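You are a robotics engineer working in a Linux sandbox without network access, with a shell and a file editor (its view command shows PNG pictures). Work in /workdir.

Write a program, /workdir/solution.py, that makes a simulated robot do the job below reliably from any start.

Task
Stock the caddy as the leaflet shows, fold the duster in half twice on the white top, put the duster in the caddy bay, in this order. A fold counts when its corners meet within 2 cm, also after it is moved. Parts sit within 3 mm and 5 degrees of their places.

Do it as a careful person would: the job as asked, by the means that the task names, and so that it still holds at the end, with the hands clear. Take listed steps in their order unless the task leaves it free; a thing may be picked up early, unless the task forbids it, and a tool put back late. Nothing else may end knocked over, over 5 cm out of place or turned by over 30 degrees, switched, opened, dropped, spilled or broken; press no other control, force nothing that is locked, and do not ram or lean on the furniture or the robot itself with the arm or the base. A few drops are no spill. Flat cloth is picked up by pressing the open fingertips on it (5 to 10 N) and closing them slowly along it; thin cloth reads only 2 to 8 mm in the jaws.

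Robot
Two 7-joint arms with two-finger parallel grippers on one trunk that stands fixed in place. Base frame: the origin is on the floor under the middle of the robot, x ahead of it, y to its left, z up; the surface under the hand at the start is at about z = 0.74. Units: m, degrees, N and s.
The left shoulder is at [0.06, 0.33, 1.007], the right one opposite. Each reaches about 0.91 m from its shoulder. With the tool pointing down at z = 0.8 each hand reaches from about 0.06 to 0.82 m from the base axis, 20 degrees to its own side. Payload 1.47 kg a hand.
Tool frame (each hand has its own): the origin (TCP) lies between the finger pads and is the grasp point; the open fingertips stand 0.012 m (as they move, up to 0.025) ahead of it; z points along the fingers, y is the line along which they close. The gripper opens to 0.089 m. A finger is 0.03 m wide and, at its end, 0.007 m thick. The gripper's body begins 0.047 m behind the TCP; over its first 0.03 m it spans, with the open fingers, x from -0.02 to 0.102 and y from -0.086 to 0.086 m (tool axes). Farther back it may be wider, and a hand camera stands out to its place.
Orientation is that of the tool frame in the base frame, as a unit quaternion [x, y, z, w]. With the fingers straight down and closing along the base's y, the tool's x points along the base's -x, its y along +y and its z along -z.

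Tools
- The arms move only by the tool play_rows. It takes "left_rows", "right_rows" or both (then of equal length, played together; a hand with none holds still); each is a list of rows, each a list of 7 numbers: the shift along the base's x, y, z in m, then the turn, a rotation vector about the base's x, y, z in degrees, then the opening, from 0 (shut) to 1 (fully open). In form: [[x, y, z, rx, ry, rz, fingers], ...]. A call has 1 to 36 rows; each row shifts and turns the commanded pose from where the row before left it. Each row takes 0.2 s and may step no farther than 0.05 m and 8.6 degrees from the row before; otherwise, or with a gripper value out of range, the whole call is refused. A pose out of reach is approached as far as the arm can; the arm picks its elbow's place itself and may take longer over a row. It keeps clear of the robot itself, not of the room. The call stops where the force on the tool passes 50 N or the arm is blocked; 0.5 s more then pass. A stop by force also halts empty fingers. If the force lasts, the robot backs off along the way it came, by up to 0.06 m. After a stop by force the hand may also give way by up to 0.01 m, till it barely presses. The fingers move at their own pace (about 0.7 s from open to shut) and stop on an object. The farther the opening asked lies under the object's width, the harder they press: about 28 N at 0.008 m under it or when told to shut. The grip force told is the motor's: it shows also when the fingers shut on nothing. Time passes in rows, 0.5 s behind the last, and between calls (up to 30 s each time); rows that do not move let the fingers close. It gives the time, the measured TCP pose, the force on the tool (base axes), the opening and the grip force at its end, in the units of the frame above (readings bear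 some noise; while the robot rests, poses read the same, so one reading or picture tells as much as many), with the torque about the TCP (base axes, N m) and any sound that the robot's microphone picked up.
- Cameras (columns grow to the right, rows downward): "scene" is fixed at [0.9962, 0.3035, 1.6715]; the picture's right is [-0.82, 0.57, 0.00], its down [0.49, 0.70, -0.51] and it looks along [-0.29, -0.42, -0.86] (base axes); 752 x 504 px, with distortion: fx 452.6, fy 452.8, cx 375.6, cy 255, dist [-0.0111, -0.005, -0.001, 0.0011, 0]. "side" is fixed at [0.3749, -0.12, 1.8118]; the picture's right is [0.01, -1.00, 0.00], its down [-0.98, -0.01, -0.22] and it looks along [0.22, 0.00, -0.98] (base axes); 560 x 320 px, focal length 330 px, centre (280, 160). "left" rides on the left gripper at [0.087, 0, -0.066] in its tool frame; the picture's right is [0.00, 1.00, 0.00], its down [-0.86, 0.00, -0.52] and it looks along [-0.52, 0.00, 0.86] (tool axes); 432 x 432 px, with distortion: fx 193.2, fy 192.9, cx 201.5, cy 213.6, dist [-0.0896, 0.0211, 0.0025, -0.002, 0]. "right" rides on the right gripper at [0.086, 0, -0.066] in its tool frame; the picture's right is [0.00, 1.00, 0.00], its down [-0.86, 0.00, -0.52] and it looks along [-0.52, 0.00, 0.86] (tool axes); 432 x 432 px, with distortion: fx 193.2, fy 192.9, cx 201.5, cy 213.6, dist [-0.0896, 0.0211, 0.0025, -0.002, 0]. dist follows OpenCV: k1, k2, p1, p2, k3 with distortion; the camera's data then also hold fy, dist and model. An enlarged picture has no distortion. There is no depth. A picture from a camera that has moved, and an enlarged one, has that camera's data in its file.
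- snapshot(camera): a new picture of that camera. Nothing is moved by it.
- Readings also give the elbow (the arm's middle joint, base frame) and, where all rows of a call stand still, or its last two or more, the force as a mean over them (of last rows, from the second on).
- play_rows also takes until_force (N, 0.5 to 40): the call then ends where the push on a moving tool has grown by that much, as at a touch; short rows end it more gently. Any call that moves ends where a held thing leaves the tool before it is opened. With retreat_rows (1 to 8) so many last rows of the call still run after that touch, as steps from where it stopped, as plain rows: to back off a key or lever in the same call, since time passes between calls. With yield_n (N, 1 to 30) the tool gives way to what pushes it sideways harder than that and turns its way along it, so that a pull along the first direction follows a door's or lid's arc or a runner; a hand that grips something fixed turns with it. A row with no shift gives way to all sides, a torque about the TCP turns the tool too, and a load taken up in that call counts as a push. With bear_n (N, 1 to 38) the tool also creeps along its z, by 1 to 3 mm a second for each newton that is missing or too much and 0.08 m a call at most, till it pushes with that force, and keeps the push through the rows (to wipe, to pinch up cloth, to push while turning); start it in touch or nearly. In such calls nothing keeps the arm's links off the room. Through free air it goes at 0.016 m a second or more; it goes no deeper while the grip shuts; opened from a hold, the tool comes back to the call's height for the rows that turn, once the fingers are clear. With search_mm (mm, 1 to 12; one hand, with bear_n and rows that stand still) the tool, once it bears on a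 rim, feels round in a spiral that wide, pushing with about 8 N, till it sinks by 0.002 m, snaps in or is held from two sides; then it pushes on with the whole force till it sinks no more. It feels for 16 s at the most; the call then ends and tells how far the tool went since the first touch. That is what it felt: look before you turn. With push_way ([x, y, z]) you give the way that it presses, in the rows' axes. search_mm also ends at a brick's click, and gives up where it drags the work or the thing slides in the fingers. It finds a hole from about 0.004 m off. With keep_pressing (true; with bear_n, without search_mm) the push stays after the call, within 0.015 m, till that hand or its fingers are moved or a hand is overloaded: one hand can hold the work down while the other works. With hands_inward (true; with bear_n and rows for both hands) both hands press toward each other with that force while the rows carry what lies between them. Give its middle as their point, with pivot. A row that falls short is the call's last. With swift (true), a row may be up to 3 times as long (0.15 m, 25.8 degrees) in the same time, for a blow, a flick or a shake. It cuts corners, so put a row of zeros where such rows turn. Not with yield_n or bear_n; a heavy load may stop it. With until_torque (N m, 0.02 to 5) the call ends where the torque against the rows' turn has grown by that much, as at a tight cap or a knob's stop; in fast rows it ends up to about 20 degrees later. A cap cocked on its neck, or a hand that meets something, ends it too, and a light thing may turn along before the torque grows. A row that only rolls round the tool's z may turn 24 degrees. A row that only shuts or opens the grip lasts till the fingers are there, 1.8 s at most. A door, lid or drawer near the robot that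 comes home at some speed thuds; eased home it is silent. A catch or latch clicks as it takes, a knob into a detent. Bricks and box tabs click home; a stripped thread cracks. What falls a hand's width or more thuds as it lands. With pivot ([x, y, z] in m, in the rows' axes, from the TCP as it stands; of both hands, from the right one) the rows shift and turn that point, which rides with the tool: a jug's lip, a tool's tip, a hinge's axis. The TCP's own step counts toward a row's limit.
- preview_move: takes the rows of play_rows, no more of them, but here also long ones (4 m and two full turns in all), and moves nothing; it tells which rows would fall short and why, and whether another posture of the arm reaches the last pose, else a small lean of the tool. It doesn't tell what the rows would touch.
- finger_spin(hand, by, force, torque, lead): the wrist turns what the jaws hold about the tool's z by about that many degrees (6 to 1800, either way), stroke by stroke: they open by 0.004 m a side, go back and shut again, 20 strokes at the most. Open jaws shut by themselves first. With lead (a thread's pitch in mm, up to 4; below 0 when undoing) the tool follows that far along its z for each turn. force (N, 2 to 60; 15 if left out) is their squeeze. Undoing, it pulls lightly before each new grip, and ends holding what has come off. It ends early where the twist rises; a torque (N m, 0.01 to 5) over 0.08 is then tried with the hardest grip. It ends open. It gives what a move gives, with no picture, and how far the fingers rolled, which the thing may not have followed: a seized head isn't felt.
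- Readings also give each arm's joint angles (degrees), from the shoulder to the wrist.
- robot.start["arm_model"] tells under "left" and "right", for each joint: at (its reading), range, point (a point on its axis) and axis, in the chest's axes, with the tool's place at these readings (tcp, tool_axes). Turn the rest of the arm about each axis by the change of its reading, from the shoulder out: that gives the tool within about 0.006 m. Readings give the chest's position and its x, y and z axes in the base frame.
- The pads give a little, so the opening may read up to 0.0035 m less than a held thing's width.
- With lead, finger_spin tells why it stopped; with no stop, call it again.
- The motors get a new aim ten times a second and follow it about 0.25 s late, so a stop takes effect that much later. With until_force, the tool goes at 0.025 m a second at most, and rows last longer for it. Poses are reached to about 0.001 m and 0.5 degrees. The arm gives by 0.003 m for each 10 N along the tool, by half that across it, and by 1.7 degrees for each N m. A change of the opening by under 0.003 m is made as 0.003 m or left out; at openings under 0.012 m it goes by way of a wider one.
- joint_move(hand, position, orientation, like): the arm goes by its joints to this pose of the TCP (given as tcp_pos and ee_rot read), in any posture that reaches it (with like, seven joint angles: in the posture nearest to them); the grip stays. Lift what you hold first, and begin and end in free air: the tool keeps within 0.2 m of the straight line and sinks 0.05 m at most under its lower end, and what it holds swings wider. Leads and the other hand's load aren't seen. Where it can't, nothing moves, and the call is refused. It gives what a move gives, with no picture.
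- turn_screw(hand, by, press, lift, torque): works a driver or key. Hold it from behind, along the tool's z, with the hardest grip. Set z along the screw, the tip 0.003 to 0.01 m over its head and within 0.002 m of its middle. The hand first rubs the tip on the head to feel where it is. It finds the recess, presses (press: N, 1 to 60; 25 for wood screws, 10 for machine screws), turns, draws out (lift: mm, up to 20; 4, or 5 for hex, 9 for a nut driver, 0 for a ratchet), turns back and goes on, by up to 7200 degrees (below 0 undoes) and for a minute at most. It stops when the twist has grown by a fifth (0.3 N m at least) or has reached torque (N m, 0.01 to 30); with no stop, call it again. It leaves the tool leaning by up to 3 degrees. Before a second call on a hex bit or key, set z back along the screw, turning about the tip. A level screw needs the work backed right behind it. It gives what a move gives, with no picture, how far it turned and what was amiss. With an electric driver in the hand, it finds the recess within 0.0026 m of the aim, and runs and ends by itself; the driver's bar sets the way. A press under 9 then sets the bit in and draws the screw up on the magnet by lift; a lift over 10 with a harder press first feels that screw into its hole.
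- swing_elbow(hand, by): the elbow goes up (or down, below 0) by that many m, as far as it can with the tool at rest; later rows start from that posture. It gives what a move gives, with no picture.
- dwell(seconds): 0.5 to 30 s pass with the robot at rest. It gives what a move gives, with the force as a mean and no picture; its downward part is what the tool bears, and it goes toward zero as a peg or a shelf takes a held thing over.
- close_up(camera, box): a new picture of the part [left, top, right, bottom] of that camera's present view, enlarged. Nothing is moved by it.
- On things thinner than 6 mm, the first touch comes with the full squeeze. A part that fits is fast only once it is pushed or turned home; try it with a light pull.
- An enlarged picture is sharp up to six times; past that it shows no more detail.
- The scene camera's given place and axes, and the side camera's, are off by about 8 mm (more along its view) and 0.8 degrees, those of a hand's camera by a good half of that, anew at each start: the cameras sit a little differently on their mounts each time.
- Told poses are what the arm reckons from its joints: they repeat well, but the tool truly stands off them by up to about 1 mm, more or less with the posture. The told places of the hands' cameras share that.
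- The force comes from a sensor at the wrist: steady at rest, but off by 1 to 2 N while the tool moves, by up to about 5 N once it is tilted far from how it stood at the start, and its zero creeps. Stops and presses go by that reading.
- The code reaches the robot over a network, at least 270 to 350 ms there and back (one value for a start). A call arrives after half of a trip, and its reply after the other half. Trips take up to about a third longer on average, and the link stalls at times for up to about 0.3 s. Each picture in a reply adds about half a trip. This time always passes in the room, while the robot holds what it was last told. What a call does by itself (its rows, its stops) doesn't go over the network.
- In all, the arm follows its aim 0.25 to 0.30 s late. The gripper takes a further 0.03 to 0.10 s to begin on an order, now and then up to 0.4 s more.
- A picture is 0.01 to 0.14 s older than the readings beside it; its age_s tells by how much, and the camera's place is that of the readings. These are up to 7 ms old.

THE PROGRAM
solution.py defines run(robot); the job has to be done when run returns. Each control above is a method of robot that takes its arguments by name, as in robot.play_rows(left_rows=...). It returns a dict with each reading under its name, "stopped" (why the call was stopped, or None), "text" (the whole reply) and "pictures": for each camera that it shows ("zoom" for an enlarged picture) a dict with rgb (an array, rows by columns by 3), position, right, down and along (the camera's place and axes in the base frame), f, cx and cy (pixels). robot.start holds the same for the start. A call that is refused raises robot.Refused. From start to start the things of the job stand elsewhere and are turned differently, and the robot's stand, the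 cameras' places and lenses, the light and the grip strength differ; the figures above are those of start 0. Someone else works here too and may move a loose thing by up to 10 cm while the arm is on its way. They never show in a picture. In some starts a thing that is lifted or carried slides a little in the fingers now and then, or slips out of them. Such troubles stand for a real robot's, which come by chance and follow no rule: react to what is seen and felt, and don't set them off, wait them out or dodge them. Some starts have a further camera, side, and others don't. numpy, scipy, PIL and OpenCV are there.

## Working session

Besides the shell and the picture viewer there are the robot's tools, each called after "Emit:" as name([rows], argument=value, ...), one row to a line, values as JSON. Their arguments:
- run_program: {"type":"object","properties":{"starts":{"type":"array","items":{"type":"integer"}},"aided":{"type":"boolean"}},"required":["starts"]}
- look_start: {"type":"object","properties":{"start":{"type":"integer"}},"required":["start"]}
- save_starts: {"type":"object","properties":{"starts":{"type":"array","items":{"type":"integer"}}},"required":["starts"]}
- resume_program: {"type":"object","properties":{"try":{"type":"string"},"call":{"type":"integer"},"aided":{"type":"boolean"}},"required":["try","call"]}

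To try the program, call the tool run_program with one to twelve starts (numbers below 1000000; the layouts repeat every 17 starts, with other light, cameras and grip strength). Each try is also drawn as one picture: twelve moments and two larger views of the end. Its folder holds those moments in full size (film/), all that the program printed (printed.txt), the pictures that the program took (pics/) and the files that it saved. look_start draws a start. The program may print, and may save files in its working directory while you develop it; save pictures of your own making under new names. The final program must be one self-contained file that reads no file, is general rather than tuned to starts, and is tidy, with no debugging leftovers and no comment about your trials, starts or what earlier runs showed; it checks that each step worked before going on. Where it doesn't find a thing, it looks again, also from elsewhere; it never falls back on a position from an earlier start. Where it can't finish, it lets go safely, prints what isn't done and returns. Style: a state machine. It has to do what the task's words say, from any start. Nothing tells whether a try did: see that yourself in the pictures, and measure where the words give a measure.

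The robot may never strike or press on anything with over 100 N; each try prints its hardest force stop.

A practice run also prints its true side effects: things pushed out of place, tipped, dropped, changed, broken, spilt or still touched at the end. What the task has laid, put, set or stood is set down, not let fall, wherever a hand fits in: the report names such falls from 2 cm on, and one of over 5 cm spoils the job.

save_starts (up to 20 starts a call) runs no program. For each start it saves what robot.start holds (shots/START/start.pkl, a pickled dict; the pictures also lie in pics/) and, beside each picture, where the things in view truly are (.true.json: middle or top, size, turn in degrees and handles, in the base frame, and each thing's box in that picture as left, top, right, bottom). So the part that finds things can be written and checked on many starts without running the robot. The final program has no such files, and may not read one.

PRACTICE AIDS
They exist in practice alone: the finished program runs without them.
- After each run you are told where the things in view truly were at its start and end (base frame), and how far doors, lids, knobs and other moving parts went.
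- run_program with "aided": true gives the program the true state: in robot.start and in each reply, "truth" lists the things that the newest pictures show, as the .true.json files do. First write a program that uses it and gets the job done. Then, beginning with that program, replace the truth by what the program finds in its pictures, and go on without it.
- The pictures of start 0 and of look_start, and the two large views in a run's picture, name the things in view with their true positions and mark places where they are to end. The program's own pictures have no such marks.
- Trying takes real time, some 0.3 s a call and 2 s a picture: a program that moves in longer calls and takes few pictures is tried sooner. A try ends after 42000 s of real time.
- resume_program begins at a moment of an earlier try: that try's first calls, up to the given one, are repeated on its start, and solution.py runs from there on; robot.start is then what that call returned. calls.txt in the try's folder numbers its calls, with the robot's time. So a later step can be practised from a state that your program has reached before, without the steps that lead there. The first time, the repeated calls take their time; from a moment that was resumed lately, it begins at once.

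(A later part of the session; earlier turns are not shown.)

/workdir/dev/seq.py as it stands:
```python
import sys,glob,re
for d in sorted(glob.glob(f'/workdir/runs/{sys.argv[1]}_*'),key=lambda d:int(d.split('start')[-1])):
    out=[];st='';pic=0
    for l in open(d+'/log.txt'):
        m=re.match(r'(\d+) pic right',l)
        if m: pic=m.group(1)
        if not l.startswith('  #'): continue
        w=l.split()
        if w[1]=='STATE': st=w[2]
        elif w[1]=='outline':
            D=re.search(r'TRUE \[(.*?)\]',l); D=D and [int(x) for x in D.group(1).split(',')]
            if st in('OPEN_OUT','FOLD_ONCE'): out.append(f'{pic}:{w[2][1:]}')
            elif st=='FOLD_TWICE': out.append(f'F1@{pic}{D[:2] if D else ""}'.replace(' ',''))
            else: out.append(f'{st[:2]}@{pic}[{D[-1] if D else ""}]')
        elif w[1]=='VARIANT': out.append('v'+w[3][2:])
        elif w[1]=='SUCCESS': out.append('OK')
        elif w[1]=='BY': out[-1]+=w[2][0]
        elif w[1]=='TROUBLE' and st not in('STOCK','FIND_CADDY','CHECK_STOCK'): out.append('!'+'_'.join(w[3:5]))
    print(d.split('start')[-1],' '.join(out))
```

Emit:
run_program(starts=[30,31,32,33,34,35,36,37,38,39,40,41], aided=true)

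```text
start 30: the program ran to its end; ended at 969 s after 435 calls; force stops 4, the hardest at 161 N; side effects: none; picture: runs/045_start30/film.png
truly, at the start (base frame, m): spare capacitor middle [0.55, -0.203, 0.766], turned -97.0 degrees; spare capacitor middle [0.642, -0.153, 0.766], turned -94.0 degrees; spare capacitor middle [0.526, -0.056, 0.766], turned -86.0 degrees; spare capacitor middle [0.688, 0.065, 0.766], turned -92.0 degrees; spare capacitor middle [0.758, -0.186, 0.766], turned -87.0 degrees; spare bearing middle [0.572, -0.149, 0.745], turned -81.0 degrees; spare bearing middle [0.757, -0.111, 0.745], turned -69.0 degrees; spare bearing middle [0.651, -0.095, 0.745], turned -98.0 degrees; rubber bobbin middle [0.576, 0.038, 0.753], turned -71.0 degrees; rubber bobbin middle [0.697, -0.164, 0.753], turned -87.0 degrees; duster middle [0.671, 0.211, 0.761], its own corners [[0.72, 0.25, 0.741], [0.786, 0.159, 0.742], [0.646, 0.246, 0.792], [0.588, 0.315, 0.744]], 22% lying open; white top top [0.845, -0.065, 0.74], turned -90.0 degrees; caddy bay top [0.649, -0.375, 0.746], turned -90.0 degrees
truly, at the end (base frame, m): spare capacitor middle [0.859, -0.471, 0.772], turned -106.0 degrees; spare capacitor middle [0.859, -0.423, 0.772], turned -101.0 degrees; spare capacitor middle [0.858, -0.278, 0.772], turned -99.0 degrees; spare capacitor middle [0.859, -0.374, 0.772], turned -109.0 degrees; spare capacitor middle [0.859, -0.326, 0.772], turned -94.0 degrees; spare bearing middle [0.8, -0.278, 0.773], turned -90.0 degrees; spare bearing middle [0.801, -0.374, 0.773], turned -75.0 degrees; spare bearing middle [0.8, -0.326, 0.773], turned -106.0 degrees; rubber bobbin middle [0.801, -0.47, 0.781], turned -86.0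 degrees; rubber bobbin middle [0.8, -0.422, 0.781], turned -100.0 degrees; duster middle [0.626, 0.122, 0.75], its own corners [[0.595, 0.332, 0.752], [0.577, 0.082, 0.741], [0.682, -0.088, 0.741], [0.621, 0.105, 0.741]], 34% lying open; white top top [0.845, -0.065, 0.74], turned -90.0 degrees; caddy bay top [0.651, -0.375, 0.746], turned -90.0 degrees; wooden caddy middle [0.712, -0.375, 0.769], turned -90.0 degrees
OPEN_OUT: the hand's way was not free
OPEN_OUT: the hand's way was not free
OPEN_OUT: the hand's way was not free
OPEN_OUT: the hand's way was not free
OPEN_OUT: the hand's way was not free
OPEN_OUT: the hand's way was not free
OPEN_OUT: the hand's way was not free
OPEN_OUT: the hand's way was not free
OPEN_OUT: the hand's way was not free
OPEN_OUT: the hand's way was not free
FOLD_ONCE: the hands were stopped on their way
OPEN_OUT: the hand's way was not free
OPEN_OUT: the hand's way was not free
OPEN_OUT: the hand's way was not free
OPEN_OUT: the hand's way was not free
OPEN_OUT: the hand's way was not free
Not done: the duster is not folded twice and in the bay.

start 31: the program ran to its end; ended at 2477 s after 958 calls; force stops 0; side effects: none; picture: runs/045_start31/film.png
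truly, at the start (base frame, m): spare capacitor middle [0.552, -0.203, 0.766], turned -100.0 degrees; spare capacitor middle [0.628, -0.201, 0.766], turned -102.0 degrees; spare capacitor middle [0.653, -0.119, 0.766], turned -87.0 degrees; spare capacitor middle [0.656, 0.033, 0.766], turned -95.0 degrees; spare capacitor middle [0.713, -0.129, 0.766], turned -98.0 degrees; spare bearing middle [0.582, -0.145, 0.745], turned -76.0 degrees; spare bearing middle [0.719, -0.061, 0.745], turned -113.0 degrees; spare bearing middle [0.657, -0.068, 0.745], turned -64.0 degrees; rubber bobbin middle [0.568, -0.008, 0.753], turned -118.0 degrees; rubber bobbin middle [0.698, -0.202, 0.753], turned -98.0 degrees; duster middle [0.671, 0.211, 0.761], its own corners [[0.72, 0.25, 0.741], [0.786, 0.159, 0.742], [0.646, 0.246, 0.792], [0.588, 0.315, 0.744]], 22% lying open; white top top [0.845, -0.065, 0.74], turned -90.0 degrees; caddy bay top [0.649, -0.375, 0.746], turned -90.0 degrees; wooden caddy middle [0.71, -0.375, 0.769], turned -90.0 degrees
truly, at the end (base frame, m): spare capacitor middle [0.857, -0.424, 0.772], turned -110.0 degrees; spare capacitor middle [0.857, -0.472, 0.772], turned -110.0 degrees; spare capacitor middle [0.857, -0.28, 0.772], turned -98.0 degrees; spare capacitor middle [0.856, -0.328, 0.772], turned -112.0 degrees; spare capacitor middle [0.857, -0.375, 0.772], turned -106.0 degrees; spare bearing middle [0.799, -0.28, 0.773], turned -85.0 degrees; spare bearing middle [0.799, -0.328, 0.773], turned -126.0 degrees; spare bearing middle [0.798, -0.376, 0.773], turned -77.0 degrees; rubber bobbin middle [0.798, -0.472, 0.781], turned -135.0 degrees; rubber bobbin middle [0.798, -0.423, 0.781], turned -105.0 degrees; duster middle [0.676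, 0.007, 0.743], its own corners [[0.732, 0.171, 0.744], [0.722, -0.15, 0.745], [0.526, -0.163, 0.741], [0.526, 0.17, 0.741]], 80% lying open; white top top [0.845, -0.065, 0.74], turned -90.0 degrees; caddy bay top [0.649, -0.375, 0.746], turned -90.0 degrees; wooden caddy middle [0.71, -0.375, 0.769], turned -90.0 degrees
STOCK: a part was no longer where it had been seen
in bay 774.4
in bay 1619.7
Not done: the duster is not folded twice and in the bay.

start 32: the program ran to its end; ended at 1738 s after 781 calls; force stops 0; side effects: duster on the floor; picture: runs/045_start32/film.png
truly, at the start (base frame, m): spare capacitor middle [0.549, -0.18, 0.766], turned -81.0 degrees; spare capacitor middle [0.623, -0.212, 0.766], turned -97.0 degrees; spare capacitor middle [0.572, -0.08, 0.766], turned -71.0 degrees; spare capacitor middle [0.648, -0.065, 0.766], turned -79.0 degrees; spare capacitor middle [0.717, -0.15, 0.766], turned -108.0 degrees; spare bearing middle [0.539, -0.13, 0.745], turned -90.0 degrees; spare bearing middle [0.646, -0.133, 0.745], turned -81.0 degrees; spare bearing middle [0.736, 0.015, 0.745], turned -97.0 degrees; rubber bobbin middle [0.547, -0.019, 0.753], turned -89.0 degrees; rubber bobbin middle [0.784, -0.167, 0.753], turned -115.0 degrees; duster middle [0.671, 0.211, 0.761], its own corners [[0.72, 0.25, 0.741], [0.786, 0.159, 0.742], [0.646, 0.246, 0.792], [0.588, 0.315, 0.744]], 22% lying open; white top top [0.845, -0.065, 0.74], turned -90.0 degrees; caddy bay top [0.649, -0.375, 0.746], turned -90.0 degrees
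truly, at the end (base frame, m): spare capacitor middle [0.854, -0.327, 0.772], turned -88.0 degrees; spare capacitor middle [0.855, -0.278, 0.772], turned -103.0 degrees; spare capacitor middle [0.854, -0.375, 0.772], turned -82.0 degrees; spare capacitor middle [0.854, -0.422, 0.772], turned -93.0 degrees; spare capacitor middle [0.853, -0.471, 0.772], turned -114.0 degrees; spare bearing middle [0.796, -0.326, 0.773], turned -103.0 degrees; spare bearing middle [0.796, -0.278, 0.773], turned -90.0 degrees; spare bearing middle [0.796, -0.375, 0.773], turned -109.0 degrees; rubber bobbin middle [0.796, -0.422, 0.781], turned -106.0 degrees; rubber bobbin middle [0.795, -0.471, 0.781], turned -123.0 degrees; duster middle [0.48, 0.348, 0.009], its own corners [[0.307, 0.289, 0.003], [0.377, 0.447, 0.001], [0.531, 0.438, 0.002], [0.546, 0.346, 0.003]], 39% lying open; white top top [0.845, -0.065, 0.74], turned -90.0 degrees; caddy bay top [0.648, -0.374, 0.746], turned -90.0 degrees; wooden caddy middle [0.708, -0.375, 0.769], turned -90.0 degrees
STOW: the fingers did not get hold of all layers
FOLD_ONCE: the duster slipped out of the fingers
OPEN_OUT: the duster was not found
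OPEN_OUT: the duster was not found
OPEN_OUT: the duster was not found
OPEN_OUT: the duster was not found
OPEN_OUT: the duster was not found
OPEN_OUT: the duster was not found
OPEN_OUT: the duster was not found
OPEN_OUT: the duster was not found
OPEN_OUT: the duster was not found
OPEN_OUT: the duster was not found
OPEN_OUT: the duster was not found
OPEN_OUT: the duster was not found
OPEN_OUT: the duster was not found
OPEN_OUT: the duster was not found
Not done: the duster is not folded twice and in the bay.

start 33: the program ran to its end; ended at 2425 s after 956 calls; force stops 0; side effects: none; picture: runs/045_start33/film.png
truly, at the start (base frame, m): spare capacitor middle [0.656, -0.096, 0.766], turned -75.0 degrees; spare capacitor middle [0.649, -0.203, 0.766], turned -90.0 degrees; spare capacitor middle [0.693, -0.012, 0.766], turned -108.0 degrees; spare capacitor middle [0.675, 0.042, 0.766], turned -58.0 degrees; spare capacitor middle [0.707, -0.139, 0.766], turned -62.0 degrees; spare bearing middle [0.555, -0.141, 0.745], turned -88.0 degrees; spare bearing middle [0.62, -0.151, 0.745], turned -77.0 degrees; spare bearing middle [0.719, -0.071, 0.745], turned -111.0 degrees; rubber bobbin middle [0.588, -0.086, 0.753], turned -58.0 degrees; rubber bobbin middle [0.81, -0.178, 0.753], turned -115.0 degrees; duster middle [0.671, 0.211, 0.761], its own corners [[0.72, 0.25, 0.741], [0.786, 0.159, 0.742], [0.646, 0.246, 0.792], [0.588, 0.315, 0.744]], 22% lying open; white top top [0.845, -0.065, 0.74], turned -90.0 degrees; caddy bay top [0.649, -0.375, 0.746], turned -90.0 degrees; wooden caddy middle [0.71, -0.375, 0.769], turned -90.0 degrees
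truly, at the end (base frame, m): spare capacitor middle [0.859, -0.326, 0.772], turned -88.0 degrees; spare capacitor middle [0.859, -0.375, 0.772], turned -98.0 degrees; spare capacitor middle [0.859, -0.422, 0.772], turned -120.0 degrees; spare capacitor middle [0.859, -0.278, 0.772], turned -75.0 degrees; spare capacitor middle [0.858, -0.471, 0.772], turned -69.0 degrees; spare bearing middle [0.801, -0.278, 0.773], turned -104.0 degrees; spare bearing middle [0.8, -0.374, 0.773], turned -78.0 degrees; spare bearing middle [0.801, -0.327, 0.773], turned -123.0 degrees; rubber bobbin middle [0.801, -0.47, 0.781], turned -69.0 degrees; rubber bobbin middle [0.8, -0.422, 0.781], turned -122.0 degrees; duster middle [0.694, 0.056, 0.744], its own corners [[0.799, 0.217, 0.745], [0.54, 0.21, 0.741], [0.555, -0.119, 0.741], [0.752, -0.074, 0.757]], 76% lying open; white top top [0.845, -0.065, 0.74], turned -90.0 degrees; caddy bay top [0.651, -0.374, 0.746], turned -90.0 degrees; wooden caddy middle [0.712, -0.374, 0.769], turned -90.0 degrees
STOCK: the fingers did not close on the part
in bay 765.6
Not done: the duster is not folded twice and in the bay.

start 34: the program ran to its end; ended at 2105 s after 841 calls; force stops 0; side effects: none; picture: runs/045_start34/film.png
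truly, at the start (base frame, m): spare capacitor middle [0.53, -0.204, 0.766], turned -77.0 degrees; spare capacitor middle [0.597, -0.179, 0.766], turned -100.0 degrees; spare capacitor middle [0.543, -0.076, 0.766], turned -68.0 degrees; spare capacitor middle [0.641, 0.015, 0.766], turned -92.0 degrees; spare capacitor middle [0.717, -0.109, 0.766], turned -126.0 degrees; spare bearing middle [0.538, -0.142, 0.745], turned -66.0 degrees; spare bearing middle [0.692, -0.05, 0.745], turned -89.0 degrees; spare bearing middle [0.626, -0.114, 0.745], turned -80.0 degrees; rubber bobbin middle [0.56, -0.011, 0.753], turned -83.0 degrees; rubber bobbin middle [0.682, -0.19, 0.753], turned -89.0 degrees; duster middle [0.671, 0.211, 0.761], its own corners [[0.72, 0.25, 0.741], [0.786, 0.159, 0.742], [0.646, 0.246, 0.792], [0.588, 0.315, 0.744]], 22% lying open; white top top [0.845, -0.065, 0.74], turned -90.0 degrees; caddy bay top [0.649, -0.375, 0.746], turned -90.0 degrees
truly, at the end (base frame, m): spare capacitor middle [0.857, -0.472, 0.772], turned -83.0 degrees; spare capacitor middle [0.857, -0.424, 0.772], turned -105.0 degrees; spare capacitor middle [0.857, -0.375, 0.772], turned -81.0 degrees; spare capacitor middle [0.857, -0.279, 0.772], turned -108.0 degrees; spare capacitor middle [0.857, -0.327, 0.772], turned -135.0 degrees; spare bearing middle [0.799, -0.327, 0.773], turned -78.0 degrees; spare bearing middle [0.799, -0.376, 0.773], turned -104.0 degrees; spare bearing middle [0.799, -0.278, 0.773], turned -91.0 degrees; rubber bobbin middle [0.799, -0.422, 0.781], turned -100.0 degrees; rubber bobbin middle [0.799, -0.471, 0.781], turned -97.0 degrees; duster middle [0.676, 0.009, 0.742], its own corners [[0.726, -0.155, 0.743], [0.724, 0.161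, 0.757], [0.526, 0.179, 0.741], [0.525, -0.157, 0.747]], 81% lying open; white top top [0.845, -0.065, 0.74], turned -90.0 degrees; caddy bay top [0.65, -0.375, 0.746], turned -90.0 degrees; wooden caddy middle [0.71, -0.375, 0.769], turned -90.0 degrees
STOCK: something slipped out of the fingers
FOLD_ONCE: a pose was not reached
Not done: the duster is not folded twice and in the bay.

start 35: the program ran to its end; ended at 2225 s after 896 calls; force stops 0; side effects: none; picture: runs/045_start35/film.png
truly, at the start (base frame, m): spare capacitor middle [0.579, -0.215, 0.766], turned -86.0 degrees; spare capacitor middle [0.614, -0.169, 0.766], turned -72.0 degrees; spare capacitor middle [0.562, -0.079, 0.766], turned -84.0 degrees; spare capacitor middle [0.717, 0.067, 0.766], turned -66.0 degrees; spare capacitor middle [0.699, -0.122, 0.766], turned -102.0 degrees; spare bearing middle [0.687, -0.037, 0.745], turned -79.0 degrees; spare bearing middle [0.759, -0.164, 0.745], turned -69.0 degrees; spare bearing middle [0.75, 0.007, 0.745], turned -61.0 degrees; rubber bobbin middle [0.647, 0.057, 0.753], turned -66.0 degrees; rubber bobbin middle [0.703, -0.19, 0.753], turned -94.0 degrees; duster middle [0.671, 0.211, 0.761], its own corners [[0.72, 0.25, 0.741], [0.786, 0.159, 0.742], [0.646, 0.246, 0.792], [0.588, 0.315, 0.744]], 22% lying open; white top top [0.845, -0.065, 0.74], turned -90.0 degrees; caddy bay top [0.649, -0.375, 0.746], turned -90.0 degrees
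truly, at the end (base frame, m): spare capacitor middle [0.857, -0.423, 0.772], turned -84.0 degrees; spare capacitor middle [0.857, -0.375, 0.772], turned -78.0 degrees; spare capacitor middle [0.857, -0.327, 0.772], turned -96.0 degrees; spare capacitor middle [0.857, -0.472, 0.772], turned -38.0 degrees; spare capacitor middle [0.857, -0.279, 0.772], turned -111.0 degrees; spare bearing middle [0.799, -0.375, 0.773], turned -89.0 degrees; spare bearing middle [0.799, -0.279, 0.773], turned -77.0 degrees; spare bearing middle [0.799, -0.328, 0.773], turned -73.0 degrees; rubber bobbin middle [0.798, -0.471, 0.781], turned -84.0 degrees; rubber bobbin middle [0.798, -0.423, 0.781], turned -104.0 degrees; duster middle [0.752, 0.12, 0.746], its own corners [[0.812, 0.346, 0.748], [0.627, 0.126, 0.753], [0.841, -0.085, 0.745], [0.608, 0.085, 0.741]], 45% lying open; white top top [0.845, -0.065, 0.74], turned -90.0 degrees; caddy bay top [0.65, -0.375, 0.746], turned -90.0 degrees; wooden caddy middle [0.71, -0.375, 0.769], turned -90.0 degrees
STOCK: something slipped out of the fingers
in bay 742.5
Not done: the duster is not folded twice and in the bay.

start 36: the program ran to its end; ended at 2118 s after 852 calls; force stops 0; side effects: none; picture: runs/045_start36/film.png
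truly, at the start (base frame, m): spare capacitor middle [0.63, -0.081, 0.766], turned -117.0 degrees; spare capacitor middle [0.622, -0.154, 0.766], turned -89.0 degrees; spare capacitor middle [0.704, -0.001, 0.766], turned -84.0 degrees; spare capacitor middle [0.651, 0.044, 0.766], turned -57.0 degrees; spare capacitor middle [0.758, -0.216, 0.766], turned -73.0 degrees; spare bearing middle [0.546, -0.13, 0.745], turned -67.0 degrees; spare bearing middle [0.695, -0.066, 0.745], turned -104.0 degrees; spare bearing middle [0.767, -0.116, 0.745], turned -64.0 degrees; rubber bobbin middle [0.574, -0.046, 0.753], turned -102.0 degrees; rubber bobbin middle [0.702, -0.204, 0.753], turned -101.0 degrees; duster middle [0.671, 0.211, 0.761], its own corners [[0.72, 0.25, 0.741], [0.786, 0.159, 0.742], [0.646, 0.246, 0.792], [0.588, 0.315, 0.744]], 22% lying open; white top top [0.845, -0.065, 0.74], turned -90.0 degrees; caddy bay top [0.649, -0.375, 0.746], turned -90.0 degrees
truly, at the end (base frame, m): spare capacitor middle [0.859, -0.423, 0.772], turned -131.0 degrees; spare capacitor middle [0.858, -0.326, 0.772], turned -97.0 degrees; spare capacitor middle [0.858, -0.375, 0.772], turned -96.0 degrees; spare capacitor middle [0.858, -0.278, 0.772], turned -73.0 degrees; spare capacitor middle [0.859, -0.471, 0.772], turned -72.0 degrees; spare bearing middle [0.8, -0.278, 0.773], turned -77.0 degrees; spare bearing middle [0.8, -0.326, 0.773], turned -116.0 degrees; spare bearing middle [0.8, -0.374, 0.773], turned -72.0 degrees; rubber bobbin middle [0.801, -0.47, 0.781], turned -115.0 degrees; rubber bobbin middle [0.8, -0.422, 0.781], turned -104.0 degrees; duster middle [0.678, 0.109, 0.743], its own corners [[0.759, -0.074, 0.742], [0.513, -0.039,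 0.741], [0.545, 0.294, 0.742], [0.752, 0.258, 0.755]], 81% lying open; white top top [0.845, -0.065, 0.74], turned -90.0 degrees; caddy bay top [0.651, -0.375, 0.746], turned -90.0 degrees; wooden caddy middle [0.712, -0.375, 0.769], turned -90.0 degrees
STOCK: a part was no longer where it had been seen
Not done: the duster is not folded twice and in the bay.

start 37: the program ran to its end; ended at 2207 s after 869 calls; force stops 0; side effects: none; picture: runs/045_start37/film.png
truly, at the start (base frame, m): spare capacitor middle [0.548, -0.193, 0.766], turned -87.0 degrees; spare capacitor middle [0.653, -0.166, 0.766], turned -114.0 degrees; spare capacitor middle [0.678, 0.064, 0.766], turned -128.0 degrees; spare capacitor middle [0.766, -0.102, 0.766], turned -54.0 degrees; spare capacitor middle [0.764, -0.191, 0.766], turned -120.0 degrees; spare bearing middle [0.706, -0.071, 0.745], turned -85.0 degrees; spare bearing middle [0.596, -0.124, 0.745], turned -72.0 degrees; spare bearing middle [0.54, -0.128, 0.745], turned -92.0 degrees; rubber bobbin middle [0.624, -0.019, 0.753], turned -110.0 degrees; rubber bobbin middle [0.822, -0.156, 0.753], turned -71.0 degrees; duster middle [0.671, 0.211, 0.761], its own corners [[0.72, 0.25, 0.741], [0.786, 0.159, 0.742], [0.646, 0.246, 0.792], [0.588, 0.315, 0.744]], 22% lying open; white top top [0.845, -0.065, 0.74], turned -90.0 degrees; caddy bay top [0.649, -0.375, 0.746], turned -90.0 degrees
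truly, at the end (base frame, m): spare capacitor middle [0.857, -0.423, 0.772], turned -93.0 degrees; spare capacitor middle [0.857, -0.471, 0.772], turned -119.0 degrees; spare capacitor middle [0.857, -0.375, 0.772], turned -146.0 degrees; spare capacitor middle [0.857, -0.326, 0.772], turned -62.0 degrees; spare capacitor middle [0.857, -0.278, 0.772], turned -126.0 degrees; spare bearing middle [0.799, -0.326, 0.773], turned -97.0 degrees; spare bearing middle [0.798, -0.278, 0.773], turned -82.0 degrees; spare bearing middle [0.798, -0.374, 0.773], turned -105.0 degrees; rubber bobbin middle [0.798, -0.423, 0.781], turned -131.0 degrees; rubber bobbin middle [0.799, -0.47, 0.781], turned -77.0 degrees; duster middle [0.706, 0.12, 0.743], its own corners [[0.791, 0.343, 0.741], [0.688, 0.091, 0.754], [0.687, -0.107, 0.741], [0.512, 0.171, 0.741]], 72% lying open; white top top [0.845, -0.065, 0.74], turned -90.0 degrees; caddy bay top [0.649, -0.374, 0.746], turned -90.0 degrees; wooden caddy middle [0.71, -0.375, 0.769], turned -90.0 degrees
Not done: the duster is not folded twice and in the bay.

start 38: the program ran to its end; ended at 1307 s after 627 calls; force stops 1, the hardest at 52 N; side effects: none; picture: runs/045_start38/film.png
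truly, at the start (base frame, m): spare capacitor middle [0.636, -0.142, 0.766], turned -112.0 degrees; spare capacitor middle [0.608, -0.211, 0.766], turned -108.0 degrees; spare capacitor middle [0.57, -0.075, 0.766], turned -87.0 degrees; spare capacitor middle [0.752, -0.113, 0.766], turned -59.0 degrees; spare capacitor middle [0.695, -0.098, 0.766], turned -87.0 degrees; spare bearing middle [0.571, -0.146, 0.745], turned -111.0 degrees; spare bearing middle [0.701, -0.045, 0.745], turned -53.0 degrees; spare bearing middle [0.632, -0.068, 0.745], turned -124.0 degrees; rubber bobbin middle [0.562, 0.015, 0.753], turned -125.0 degrees; rubber bobbin middle [0.689, -0.184, 0.753], turned -107.0 degrees; duster middle [0.671, 0.211, 0.761], its own corners [[0.72, 0.25, 0.741], [0.786, 0.159, 0.742], [0.646, 0.246, 0.792], [0.588, 0.315, 0.744]], 22% lying open; white top top [0.845, -0.065, 0.74], turned -90.0 degrees; caddy bay top [0.649, -0.375, 0.746], turned -90.0 degrees
truly, at the end (base frame, m): spare capacitor middle [0.689, -0.165, 0.772], turned -127.0 degrees; spare capacitor middle [0.694, -0.118, 0.772], turned -106.0 degrees; spare capacitor middle [0.679, -0.262, 0.772], turned -97.0 degrees; spare capacitor middle [0.684, -0.213, 0.772], turned -76.0 degrees; spare capacitor middle [0.699, -0.07, 0.772], turned -105.0 degrees; spare bearing middle [0.641, -0.065, 0.773], turned -122.0 degrees; spare bearing middle [0.631, -0.161, 0.773], turned -79.0 degrees; spare bearing middle [0.636, -0.112, 0.773], turned -141.0 degrees; rubber bobbin middle [0.575, -0.123, 0.759], turned -119.0 degrees; rubber bobbin middle [0.626, -0.207, 0.781], turned -112.0 degrees; duster middle [0.671, 0.211, 0.761], its own corners [[0.72, 0.25, 0.741], [0.786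, 0.159, 0.742], [0.646, 0.246, 0.792], [0.588, 0.315, 0.744]], 22% lying open; white top top [0.845, -0.065, 0.74], turned -90.0 degrees; caddy bay top [0.483, -0.144, 0.746], turned -96.0 degrees; wooden caddy middle [0.544, -0.151, 0.769], turned -96.0 degrees
STOCK: a capacitor would not go into its place
STOCK: a bearing would not go into its place
STOCK: a bearing would not go into its place
STOCK: the caddy was no longer where it had been seen
STOCK: the caddy was no longer where it had been seen
STOCK: the caddy was no longer where it had been seen
Not done: 1 of the caddy's places are not stocked.
Not done: the duster is not folded twice and in the bay.

start 39: the program ran to its end; ended at 1957 s after 772 calls; force stops 0; side effects: none; picture: runs/045_start39/film.png
truly, at the start (base frame, m): spare capacitor middle [0.654, -0.118, 0.766], turned -117.0 degrees; spare capacitor middle [0.648, -0.212, 0.766], turned -85.0 degrees; spare capacitor middle [0.63, -0.054, 0.766], turned -76.0 degrees; spare capacitor middle [0.628, 0.006, 0.766], turned -57.0 degrees; spare capacitor middle [0.737, -0.125, 0.766], turned -104.0 degrees; spare bearing middle [0.551, -0.143, 0.745], turned -98.0 degrees; spare bearing middle [0.732, -0.071, 0.745], turned -122.0 degrees; spare bearing middle [0.752, -0.188, 0.745], turned -77.0 degrees; rubber bobbin middle [0.566, -0.075, 0.753], turned -108.0 degrees; rubber bobbin middle [0.785, -0.1, 0.753], turned -90.0 degrees; duster middle [0.671, 0.211, 0.761], its own corners [[0.72, 0.25, 0.741], [0.786, 0.159, 0.742], [0.646, 0.246, 0.792], [0.588, 0.315, 0.744]], 22% lying open; white top top [0.845, -0.065, 0.74], turned -90.0 degrees; caddy bay top [0.649, -0.375, 0.746], turned -90.0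 degrees
truly, at the end (base frame, m): spare capacitor middle [0.858, -0.327, 0.772], turned -126.0 degrees; spare capacitor middle [0.858, -0.374, 0.772], turned -90.0 degrees; spare capacitor middle [0.858, -0.471, 0.772], turned -87.0 degrees; spare capacitor middle [0.857, -0.278, 0.772], turned -72.0 degrees; spare capacitor middle [0.858, -0.422, 0.772], turned -111.0 degrees; spare bearing middle [0.799, -0.278, 0.773], turned -108.0 degrees; spare bearing middle [0.8, -0.327, 0.773], turned -134.0 degrees; spare bearing middle [0.8, -0.374, 0.773], turned -82.0 degrees; rubber bobbin middle [0.8, -0.47, 0.781], turned -119.0 degrees; rubber bobbin middle [0.799, -0.422, 0.781], turned -104.0 degrees; duster middle [0.645, 0.181, 0.751], its own corners [[0.583, 0.357, 0.741], [0.692, 0.201, 0.741], [0.618, 0.017, 0.745], [0.649, 0.05, 0.749]], 36% lying open; white top top [0.845, -0.065, 0.74], turned -90.0 degrees; caddy bay top [0.65, -0.375, 0.746], turned -90.0 degrees; wooden caddy middle [0.711, -0.375, 0.769], turned -90.0 degrees
in bay 1365.9
Not done: the duster is not folded twice and in the bay.

start 40: the program ran to its end; ended at 1691 s after 687 calls; force stops 0; side effects: none; picture: runs/045_start40/film.png
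truly, at the start (base frame, m): spare capacitor middle [0.542, -0.207, 0.766], turned -85.0 degrees; spare capacitor middle [0.588, -0.213, 0.766], turned -94.0 degrees; spare capacitor middle [0.668, -0.069, 0.766], turned -91.0 degrees; spare capacitor middle [0.686, 0.042, 0.766], turned -109.0 degrees; spare capacitor middle [0.692, -0.143, 0.766], turned -90.0 degrees; spare bearing middle [0.584, -0.136, 0.745], turned -94.0 degrees; spare bearing middle [0.642, -0.127, 0.745], turned -71.0 degrees; spare bearing middle [0.702, -0.014, 0.745], turned -74.0 degrees; rubber bobbin middle [0.587, -0.027, 0.753], turned -70.0 degrees; rubber bobbin middle [0.656, -0.2, 0.753], turned -76.0 degrees; duster middle [0.671, 0.211, 0.761], its own corners [[0.72, 0.25, 0.741], [0.786, 0.159, 0.742], [0.646, 0.246, 0.792], [0.588, 0.315, 0.744]], 22% lying open; white top top [0.845, -0.065, 0.74], turned -90.0 degrees; caddy bay top [0.649, -0.375, 0.746], turned -90.0 degrees
truly, at the end (base frame, m): spare capacitor middle [0.858, -0.422, 0.772], turned -95.0 degrees; spare capacitor middle [0.858, -0.471, 0.772], turned -101.0 degrees; spare capacitor middle [0.858, -0.327, 0.772], turned -104.0 degrees; spare capacitor middle [0.858, -0.279, 0.772], turned -125.0 degrees; spare capacitor middle [0.858, -0.374, 0.772], turned -98.0 degrees; spare bearing middle [0.8, -0.278, 0.773], turned -104.0 degrees; spare bearing middle [0.8, -0.326, 0.773], turned -77.0 degrees; spare bearing middle [0.8, -0.374, 0.773], turned -77.0 degrees; rubber bobbin middle [0.8, -0.422, 0.781], turned -81.0 degrees; rubber bobbin middle [0.799, -0.471, 0.781], turned -80.0 degrees; duster middle [0.645, 0.183, 0.753], its own corners [[0.557, 0.13, 0.741], [0.666, 0.324, 0.753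], [0.665, 0.137, 0.743], [0.684, 0.038, 0.741]], 35% lying open; white top top [0.845, -0.065, 0.74], turned -90.0 degrees; caddy bay top [0.651, -0.375, 0.746], turned -90.0 degrees; wooden caddy middle [0.711, -0.375, 0.769], turned -90.0 degrees
Not done: the duster is not folded twice and in the bay.

start 41: the program ran to its end; ended at 919 s after 343 calls; force stops 0; side effects: none; picture: runs/045_start41/film.png
truly, at the start (base frame, m): spare capacitor middle [0.561, -0.218, 0.766], turned -85.0 degrees; spare capacitor middle [0.648, -0.207, 0.766], turned -61.0 degrees; spare capacitor middle [0.597, -0.07, 0.766], turned -101.0 degrees; spare capacitor middle [0.749, -0.069, 0.766], turned -81.0 degrees; spare capacitor middle [0.76, -0.175, 0.766], turned -119.0 degrees; spare bearing middle [0.576, -0.139, 0.745], turned -58.0 degrees; spare bearing middle [0.647, -0.137, 0.745], turned -109.0 degrees; spare bearing middle [0.698, -0.052, 0.745], turned -93.0 degrees; rubber bobbin middle [0.573, -0.012, 0.753], turned -65.0 degrees; rubber bobbin middle [0.705, -0.163, 0.753], turned -113.0 degrees; duster middle [0.671, 0.211, 0.761], its own corners [[0.72, 0.25, 0.741], [0.786, 0.159, 0.742], [0.646, 0.246, 0.792], [0.588, 0.315, 0.744]], 22% lying open; white top top [0.845, -0.065, 0.74], turned -90.0 degrees; caddy bay top [0.649, -0.375, 0.746], turned -90.0 degrees
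truly, at the end (base frame, m): spare capacitor middle [0.719, -0.346, 0.76], turned -89.0 degrees; spare capacitor middle [0.857, -0.327, 0.772], turned -68.0 degrees; spare capacitor middle [0.856, -0.423, 0.772], turned -112.0 degrees; spare capacitor middle [0.857, -0.279, 0.772], turned -93.0 degrees; spare capacitor middle [0.857, -0.375, 0.772], turned -127.0 degrees; spare bearing middle [0.576, -0.139, 0.745], turned -58.0 degrees; spare bearing middle [0.647, -0.137, 0.745], turned -109.0 degrees; spare bearing middle [0.698, -0.052, 0.745], turned -93.0 degrees; rubber bobbin middle [0.573, -0.012, 0.753], turned -65.0 degrees; rubber bobbin middle [0.705, -0.163, 0.753], turned -113.0 degrees; duster middle [0.671, 0.211, 0.761], its own corners [[0.72, 0.25, 0.741], [0.786, 0.159, 0.742], [0.646, 0.246, 0.792], [0.588, 0.315, 0.744]], 22% lying open; white top top [0.845, -0.065, 0.74], turned -90.0 degrees; caddy bay top [0.649, -0.375, 0.746], turned -90.0 degrees; wooden caddy middle [0.71, -0.375, 0.769], turned -90.0 degrees
STOCK: a part was no longer where it had been seen
STOCK: something slipped out of the fingers
Not done: 6 of the caddy's places are not stocked.
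Not done: the duster is not folded twice and in the bay.
```

```bash
cd /workdir/dev; python3 seq.py 045; grep -n "TROUBLE" ../runs/045_start30/log.txt | head -3; awk '/STATE OPEN_OUT/{on=1} on' ../runs/045_start30/log.txt | grep -v "^[0-9]* pic" | cut -c1-330 | head -60
```

```text
30 190:.21D !hand's_way 197:.21 !hand's_way 202:.21 !hand's_way 207:.21 !hand's_way 212:.21 !hand's_way 217:.21 !hand's_way 222:.21 !hand's_way 227:.21 !hand's_way 232:.21 !hand's_way 237:.21 !hand's_way 242:.21D 273:.53D 293:.35D 327:.23D 358:.35D !hands_were 391:.28D !hand's_way 398:.28D !hand's_way 414:.3D !hand's_way 421:.3D !hand's_way 428:.3D !hand's_way
31 195:.21D 226:.61E v012 251:.81 v011 F1@270[2,4] v05 TU@299[14] ST@311[17] ST@326[17] ST@334[19] CH@353[190] OK 355:.26D 370:.23D 410:.36D 441:.35D 477:.34D 508:.39D 539:.76E v02 559:.81 v011 F1@578[5,5] v05 TU@607[22] ST@620[20] ST@635[19] CH@654[43] OK 656:.26D 671:.21D 700:.28D 720:.37D 751:.45D 780:.28D 811:.68D 842:.47D 873:.5D 913:.56P 940:.8E v016
32 180:.21D 212:.66E v02 234:.8 v011 F1@253[3,7] v05 TU@287[12] ST@303[13] ST@318[14] ST@327[14] ST@336[14] !fingers_did 351:.25D 369:.23D 389:.24D 409:.34D 440:.37D 472:.41D 504:.88E v012 524:.8D !duster_slipped 558:.25D 599:.46D 619:.27D 639:.28D !duster_was !duster_was !duster_was !duster_was !duster_was !duster_was !duster_was !duster_was !duster_was !duster_was !duster_was !duster_was !duster_was !duster_was
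33 213:.21D 244:.58E v016 264:.79 v011 F1@283[4,4] v05 TU@312[16] ST@324[17] ST@339[17] CH@358[21] OK 360:.27D 375:.22D 411:.69E v02 431:.8 v011 F1@450[6,7] v05 TU@479[223]D 499:.3D 519:.31D 555:.5D 586:.43D 626:.7E v016 646:.78 v011 F1@665[8,8] v044 TU@694[121]D 723:.24D 743:.25D 772:.29D 803:.31D 834:.32D 865:.36D 896:.42D 927:.74D
34 193:.21D 213:.44D 249:.46P !pose_was 259:.46D 290:.85E v012 310:.79 v011 F1@329[4,4] v05 TU@358[215]D 378:.28D 409:.3D 429:.36D 458:.38D 489:.93E v02 509:.79 v016 F1@528[4,6] v044 TU@557[158]D 597:.53D 628:.58D 664:.58E v012 684:.8 v011 F1@703[11,27] v05 TU@732[228]D 752:.27D 772:.35D 803:.82E v012 823:.8E v02
35 191:.21D 222:.66E v02 242:.8 v011 F1@261[2,5] v044 TU@290[11] ST@303[12] ST@318[16] CH@337[15] OK 339:.26D 354:.15D 374:.32D 405:.48P 427:.81E v02 447:.8 v011 F1@466[5,17] v044 TU@495[228]D 524:.41D 544:.4D 580:.95E v016 600:.79E v02 620:.81 v011 F1@639[4,14] v044 TU@668[228]D 688:.27D 719:.61D 750:.78E v016 770:.78 v011 F1@789[15,36]D 818:.31D 838:.23D 867:.35D
36 211:.21D 231:.32D 271:.2D 302:.77P 324:.82E v016 344:.77 v011 F1@363[4,6] v05 TU@392[120]D 412:.26D 443:.82E v012 463:.8 v011 F1@482[5,13] v05 TU@511[132]D 531:.2D 551:.29D 571:.32D 591:.35D 622:.79E v012 642:.83 v011 F1@661[7,11] v044 TU@690[228]D 710:.25D 741:.41D 770:.37D 801:.35D 832:.68P
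37 188:.21D 219:.45D 239:.41D 270:.3D 301:.74E v016 321:.8 v016 F1@340[11,12] v05 TU@369[140]D 414:.94E v012 434:.8 v011 F1@453[3,17] v044 TU@482[123]D 502:.16D 522:.34D 553:.63P 575:.51D 595:.37D 615:.37D 646:.5D 680:.33D 711:.69D 742:.66E v012 768:.83 v016 F1@787[13,18] v044 TU@816[247]D 840:.45D
38 
39 174:.21D 194:.32D 214:.32D 234:.38D 265:.61D 296:.72E v02 316:.68D 347:.46P 369:.45D 409:.48D 440:.82E v016 460:.79 v011 F1@479[3,4] v044 TU@508[12] ST@520[17] ST@534[21] CH@556[25] OK 558:.25D 573:.16D 593:.22D 622:.17D 653:.62D 684:.58D 715:.36D 735:.29D 755:.3D
40 198:.21D 218:.34D 238:.34D 267:.32D 302:.79D 331:.36D 351:.36D 382:.37D 413:.57D 433:.26D 453:.18D 473:.15D 504:.71P 528:.72D 548:.29D 568:.27D 588:.18D 608:.21D 639:.44D 670:.61D
41 
293:  # TROUBLE the hand's way was not free
300:  # TROUBLE the hand's way was not free
308:  # TROUBLE the hand's way was not free
  # STATE OPEN_OUT 347.6
189 play_ t352.2/356 |r[0.5051 0.121  0.979 ] F[ 0.7  0.1 -0.2] g88.8/0 J[24, 22, 33, 97, -46, 54, 78]  ['the left forearm leant on something, up to 15 N']
  # outline 0.21 True [0.6772 0.221 ] TRUE [90, 102, 112, 147, 172, 252]
191 play_ t355.8/360 |r[0.7164 0.1403 0.9746] F[0.4 0.  0. ] g88.8/0 J[31, 56, 24, 47, -56, 56, 63]  ['the left forearm leant on something, up to 16 N']
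  # BY DRAW
  # tips [([0.644, 0.12], 0.46), ([0.596, 0.322], 0.4), ([0.782, 0.164], 0.35), ([0.652, 0.308], -0.25), ([0.75, 0.274], -0.55)]
193 joint t360.3/364 |r[ 0.4593 -0.3313  1.0812] F[ 0.4 -0.1  0. ] g88.8/0 J[6, -39, -5, 143, -6, 45, 4]  ['the left forearm leant on something, up to 23 N']
194 play_ t361.6/365 |l[0.5132 0.2634 1.0769] F[-0.5  0.1  0.3] g84.0/0 J[73, -36, -56, 121, -23, 62, -75]  ['the left forearm leant on something, up to 22 N', 'stopped in row 2 (left hand): the arm was blocked; the commanded pose is now the measured one']
  # TROUBLE the hand's way was not free
195 joint t363.0/366 |l[0.5083 0.2629 1.0758] F[-1.   0.2  0. ] g84.0/0 J[72, -36, -54, 122, -22, 62, -73]  ['the left forearm leant on something, up to 30 N', 'stopped (left hand): the arm was blocked (forearm on something outside); the commanded pose is now the measured one']
  # STATE OPEN_OUT 363.0
196 play_ t367.5/369 |r[0.5043 0.1405 0.9779] F[ 0.5  0.1 -0.1] g88.8/0 J[22, 27, 40, 92, -50, 58, 80]  ['the left forearm leant on something, up to 21 N']
  # outline 0.21 True [0.6769 0.2201] TRUE [90, 102, 112, 147, 172, 252]
198 play_ t370.5/371 |r[0.5997 0.1405 0.9762] F[ 0.2 -0.3 -0.2] g88.8/0 J[42, 33, 7, 79, -39, 49, 68]  ['right hand out of reach, approached as far as the arm can: row 3 (row 3: the arm would meet the other arm; short by 0.032 m and 2.0 degrees)', 'the left forearm leant on something, up to 18 N']
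  # TROUBLE the hand's way was not free
199 joint t371.8/372 |l[0.5056 0.2623 1.0751] F[-0.7  0.1  0.2] g84.0/0 J[71, -36, -54, 123, -22, 62, -71]  ['the left forearm leant on something, up to 35 N', 'hardest press of base, trunk or arm so far: 33 N', 'stopped (left hand): the arm was blocked (forearm on something outside); the commanded pose is now the measured one']
200 joint t375.2/374 |r[ 0.4605 -0.3307  1.0808] F[ 0.5  0.1 -0.2] g88.8/0 J[6, -38, -5, 143, -5, 45, 4]  ['the left forearm leant on something, up to 25 N', 'hardest press of base, trunk or arm so far: 33 N']
  # STATE OPEN_OUT 375.2
201 play_ t379.3/377 |r[0.5046 0.1402 0.9782] F[ 0.6  0.  -0.2] g88.8/0 J[22, 27, 39, 92, -50, 58, 80]  ['the left forearm leant on something, up to 21 N', 'hardest press of base, trunk or arm so far: 33 N']
  # outline 0.21 True [0.6768 0.2202] TRUE [90, 102, 112, 147, 172, 252]
203 play_ t381.4/379 |r[0.5706 0.1406 0.9767] F[ 0.3  0.1 -0.3] g88.8/0 J[24, 34, 35, 82, -54, 58, 77]  ['right hand out of reach, approached as far as the arm can: row 2 (row 2: the arm would meet the other arm; short by 0.019 m and 1.0 degrees)', 'the left forearm leant on something, up to 17 N', 'hardest press of base, trunk 
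  # TROUBLE the hand's way was not free
204 joint t382.8/379 |l[0.5025 0.2617 1.0751] F[-0.8  0.4  0.3] g84.0/0 J[70, -36, -52, 124, -22, 61, -68]  ['the left forearm leant on something, up to 39 N', 'hardest press of base, trunk or arm so far: 33 N', 'stopped (left hand): the arm was blocked; the commanded pose is now the measured one']
205 joint t385.6/381 |r[ 0.4599 -0.3314  1.0799] F[ 0.4  0.  -0.2] g88.8/0 J[-1, -38, 0, 143, 0, 45, 0]  ['the left forearm leant on something, up to 23 N', 'hardest press of base, trunk or arm so far: 33 N']
  # STATE OPEN_OUT 385.6
206 play_ t389.1/384 |r[0.5044 0.1407 0.9798] F[ 0.3  0.4 -0.1] g88.8/0 J[16, 30, 48, 92, -55, 61, 82]  ['the left forearm leant on something, up to 20 N', 'hardest press of base, trunk or arm so far: 33 N']
  # outline 0.21 True [0.6771 0.2202] TRUE [90, 102, 112, 147, 172, 252]
208 play_ t391.2/386 |r[0.5729 0.1401 0.9774] F[ 0.2  0.2 -0.3] g88.8/0 J[19, 37, 43, 82, -60, 61, 78]  ['right hand out of reach, approached as far as the arm can: row 2 (row 2: the arm would meet the other arm; short by 0.017 m and 1.0 degrees)', 'the left forearm leant on something, up to 14 N', 'hardest press of base, trunk 
  # TROUBLE the hand's way was not free
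209 joint t392.4/386 |l[0.5007 0.2617 1.0758] F[-0.9 -0.1  0. ] g84.0/0 J[69, -37, -52, 124, -22, 61, -67]  ['the left forearm leant on something, up to 25 N', 'hardest press of base, trunk or arm so far: 33 N', 'stopped (left hand): the arm was blocked; the commanded pose is now the measured one']
210 joint t395.2/389 |r[ 0.4599 -0.3315  1.0801] F[ 0.4 -0.1 -0.1] g88.8/0 J[6, -38, -5, 143, -6, 45, 4]  ['the left forearm leant on something, up to 23 N', 'hardest press of base, trunk or arm so far: 33 N']
  # STATE OPEN_OUT 395.2
211 play_ t398.7/391 |r[0.5049 0.1417 0.9794] F[ 0.1  0.  -0.1] g88.8/0 J[22, 27, 39, 92, -50, 58, 80]  ['the left forearm leant on something, up to 16 N', 'hardest press of base, trunk or arm so far: 33 N']
  # outline 0.21 True [0.6766 0.2198] TRUE [90, 102, 112, 147, 172, 252]
213 play_ t400.8/393 |r[0.5703 0.1414 0.978 ] F[ 0.6  0.  -0.1] g88.8/0 J[24, 34, 35, 83, -54, 57, 77]  ['right hand out of reach, approached as far as the arm can: row 2 (row 2: the arm would meet the other arm; short by 0.02 m and 1.0 degrees)', 'the left forearm leant on something, up to 12 N', 'hardest press of base, trunk o
  # TROUBLE the hand's way was not free
214 joint t402.2/394 |l[0.4987 0.2621 1.0759] F[-0.9  0.2  0.2] g84.0/0 J[68, -37, -51, 125, -22, 60, -66]  ['the left forearm leant on something, up to 21 N', 'hardest press of base, trunk or arm so far: 33 N', 'stopped (left hand): the arm was blocked; the commanded pose is now the measured one']
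215 joint t405.6/397 |r[ 0.4603 -0.3303  1.08  ] F[0.6 0.1 0.1] g88.8/0 J[0, -38, 0, 143, 0, 45, 0]  ['the left forearm leant on something, up to 23 N', 'hardest press of base, trunk or arm so far: 33 N']
  # STATE OPEN_OUT 405.6
216 play_ t409.6/399 |r[0.5042 0.1392 0.9798] F[ 0.3  0.1 -0.1] g88.8/0 J[15, 29, 48, 92, -56, 61, 83]  ['the left forearm leant on something, up to 17 N', 'hardest press of base, trunk or arm so far: 33 N']
  # outline 0.21 True [0.6767 0.2203] TRUE [90, 102, 112, 147, 172, 252]
218 play_ t412.6/402 |r[0.5771 0.1406 0.9769] F[ 0.2  0.  -0.1] g88.8/0 J[18, 38, 44, 81, -62, 61, 79]  ['right hand out of reach, approached as far as the arm can: row 2 (row 2: the arm would meet the other arm; short by 0.012 m and 1.0 degrees)', 'the left forearm leant on something, up to 14 N', 'hardest press of base, trunk 
  # TROUBLE the hand's way was not free
219 joint t414.0/403 |l[0.4967 0.263  1.0766] F[-0.6  0.1  0.3] g84.0/0 J[66, -37, -50, 126, -22, 60, -63]  ['the left forearm leant on something, up to 19 N', 'hardest press of base, trunk or arm so far: 33 N', 'stopped (left hand): the arm was blocked; the commanded pose is now the measured one']
220 joint t416.6/405 |r[ 0.4596 -0.3316  1.0806] F[ 0.3  0.  -0.1] g88.8/0 J[7, -38, -5, 143, -6, 45, 4]  ['the left forearm leant on something, up to 22 N', 'hardest press of base, trunk or arm so far: 33 N']
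  # STATE OPEN_OUT 416.6
221 play_ t419.9/407 |r[0.5051 0.1416 0.978 ] F[0.3 0.1 0.1] g88.8/0 J[22, 27, 39, 92, -50, 58, 80]  ['the left forearm leant on something, up to 18 N', 'hardest press of base, trunk or arm so far: 33 N']
  # outline 0.21 True [0.6766 0.2201] TRUE [90, 102, 112, 147, 172, 252]
223 play_ t422.1/410 |r[0.5748 0.141  0.9775] F[ 0.  -0.2 -0.1] g88.8/0 J[24, 34, 35, 82, -55, 57, 77]  ['right hand out of reach, approached as far as the arm can: row 2 (row 2: the arm would meet the other arm; short by 0.015 m and 1.0 degrees)', 'the left forearm leant on something, up to 17 N', 'hardest press of base, trunk 
  # TROUBLE the hand's way was not free
224 joint t423.4/410 |l[0.4954 0.263  1.0771] F[-0.6  0.1  0.5] g84.0/0 J[66, -37, -49, 126, -22, 60, -62]  ['the left forearm leant on something, up to 17 N', 'hardest press of base, trunk or arm so far: 33 N', 'stopped (left hand): the arm was blocked; the commanded pose is now the measured one']
225 joint t426.9/413 |r[ 0.4608 -0.3307  1.0807] F[0.4 0.  0.2] g88.8/0 J[0, -38, 0, 143, 0, 45, 0]  ['the left forearm leant on something, up to 21 N', 'hardest press of base, trunk or arm so far: 33 N']
  # STATE OPEN_OUT 426.9
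226 play_ t431.0/416 |r[0.5036 0.1399 0.9786] F[ 0.2  0.1 -0.1] g88.8/0 J[16, 29, 47, 92, -55, 61, 83]  ['the left forearm leant on something, up to 17 N', 'hardest press of base, trunk or arm so far: 33 N']
  # outline 0.21 True [0.677  0.2204] TRUE [90, 102, 112, 147, 172, 252]
228 play_ t434.0/418 |r[0.5817 0.1412 0.9765] F[0.4 0.2 0. ] g88.8/0 J[20, 38, 42, 80, -60, 60, 78]  ['right hand out of reach, approached as far as the arm can: row 2 (row 2: the arm would meet the other arm; short by 0.007 m and 0.0 degrees)', 'the left forearm leant on something, up to 13 N', 'hardest press of base, trunk or 
  # TROUBLE the hand's way was not free
229 joint t435.4/419 |l[0.4929 0.2642 1.0777] F[-0.7 -0.1  0.4] g84.0/0 J[64, -38, -48, 127, -22, 59, -59]  ['the left forearm leant on something, up to 25 N', 'hardest press of base, trunk or arm so far: 33 N', 'stopped (left hand): the arm was blocked; the commanded pose is now the measured one']
230 joint t438.1/421 |r[ 0.4594 -0.3314  1.0802] F[ 0.3  0.  -0.1] g88.8/0 J[-6, -38, 5, 143, 5, 45, -4]  ['the left forearm leant on something, up to 22 N', 'hardest press of base, trunk or arm so far: 33 N']
  # STATE OPEN_OUT 438.1
```

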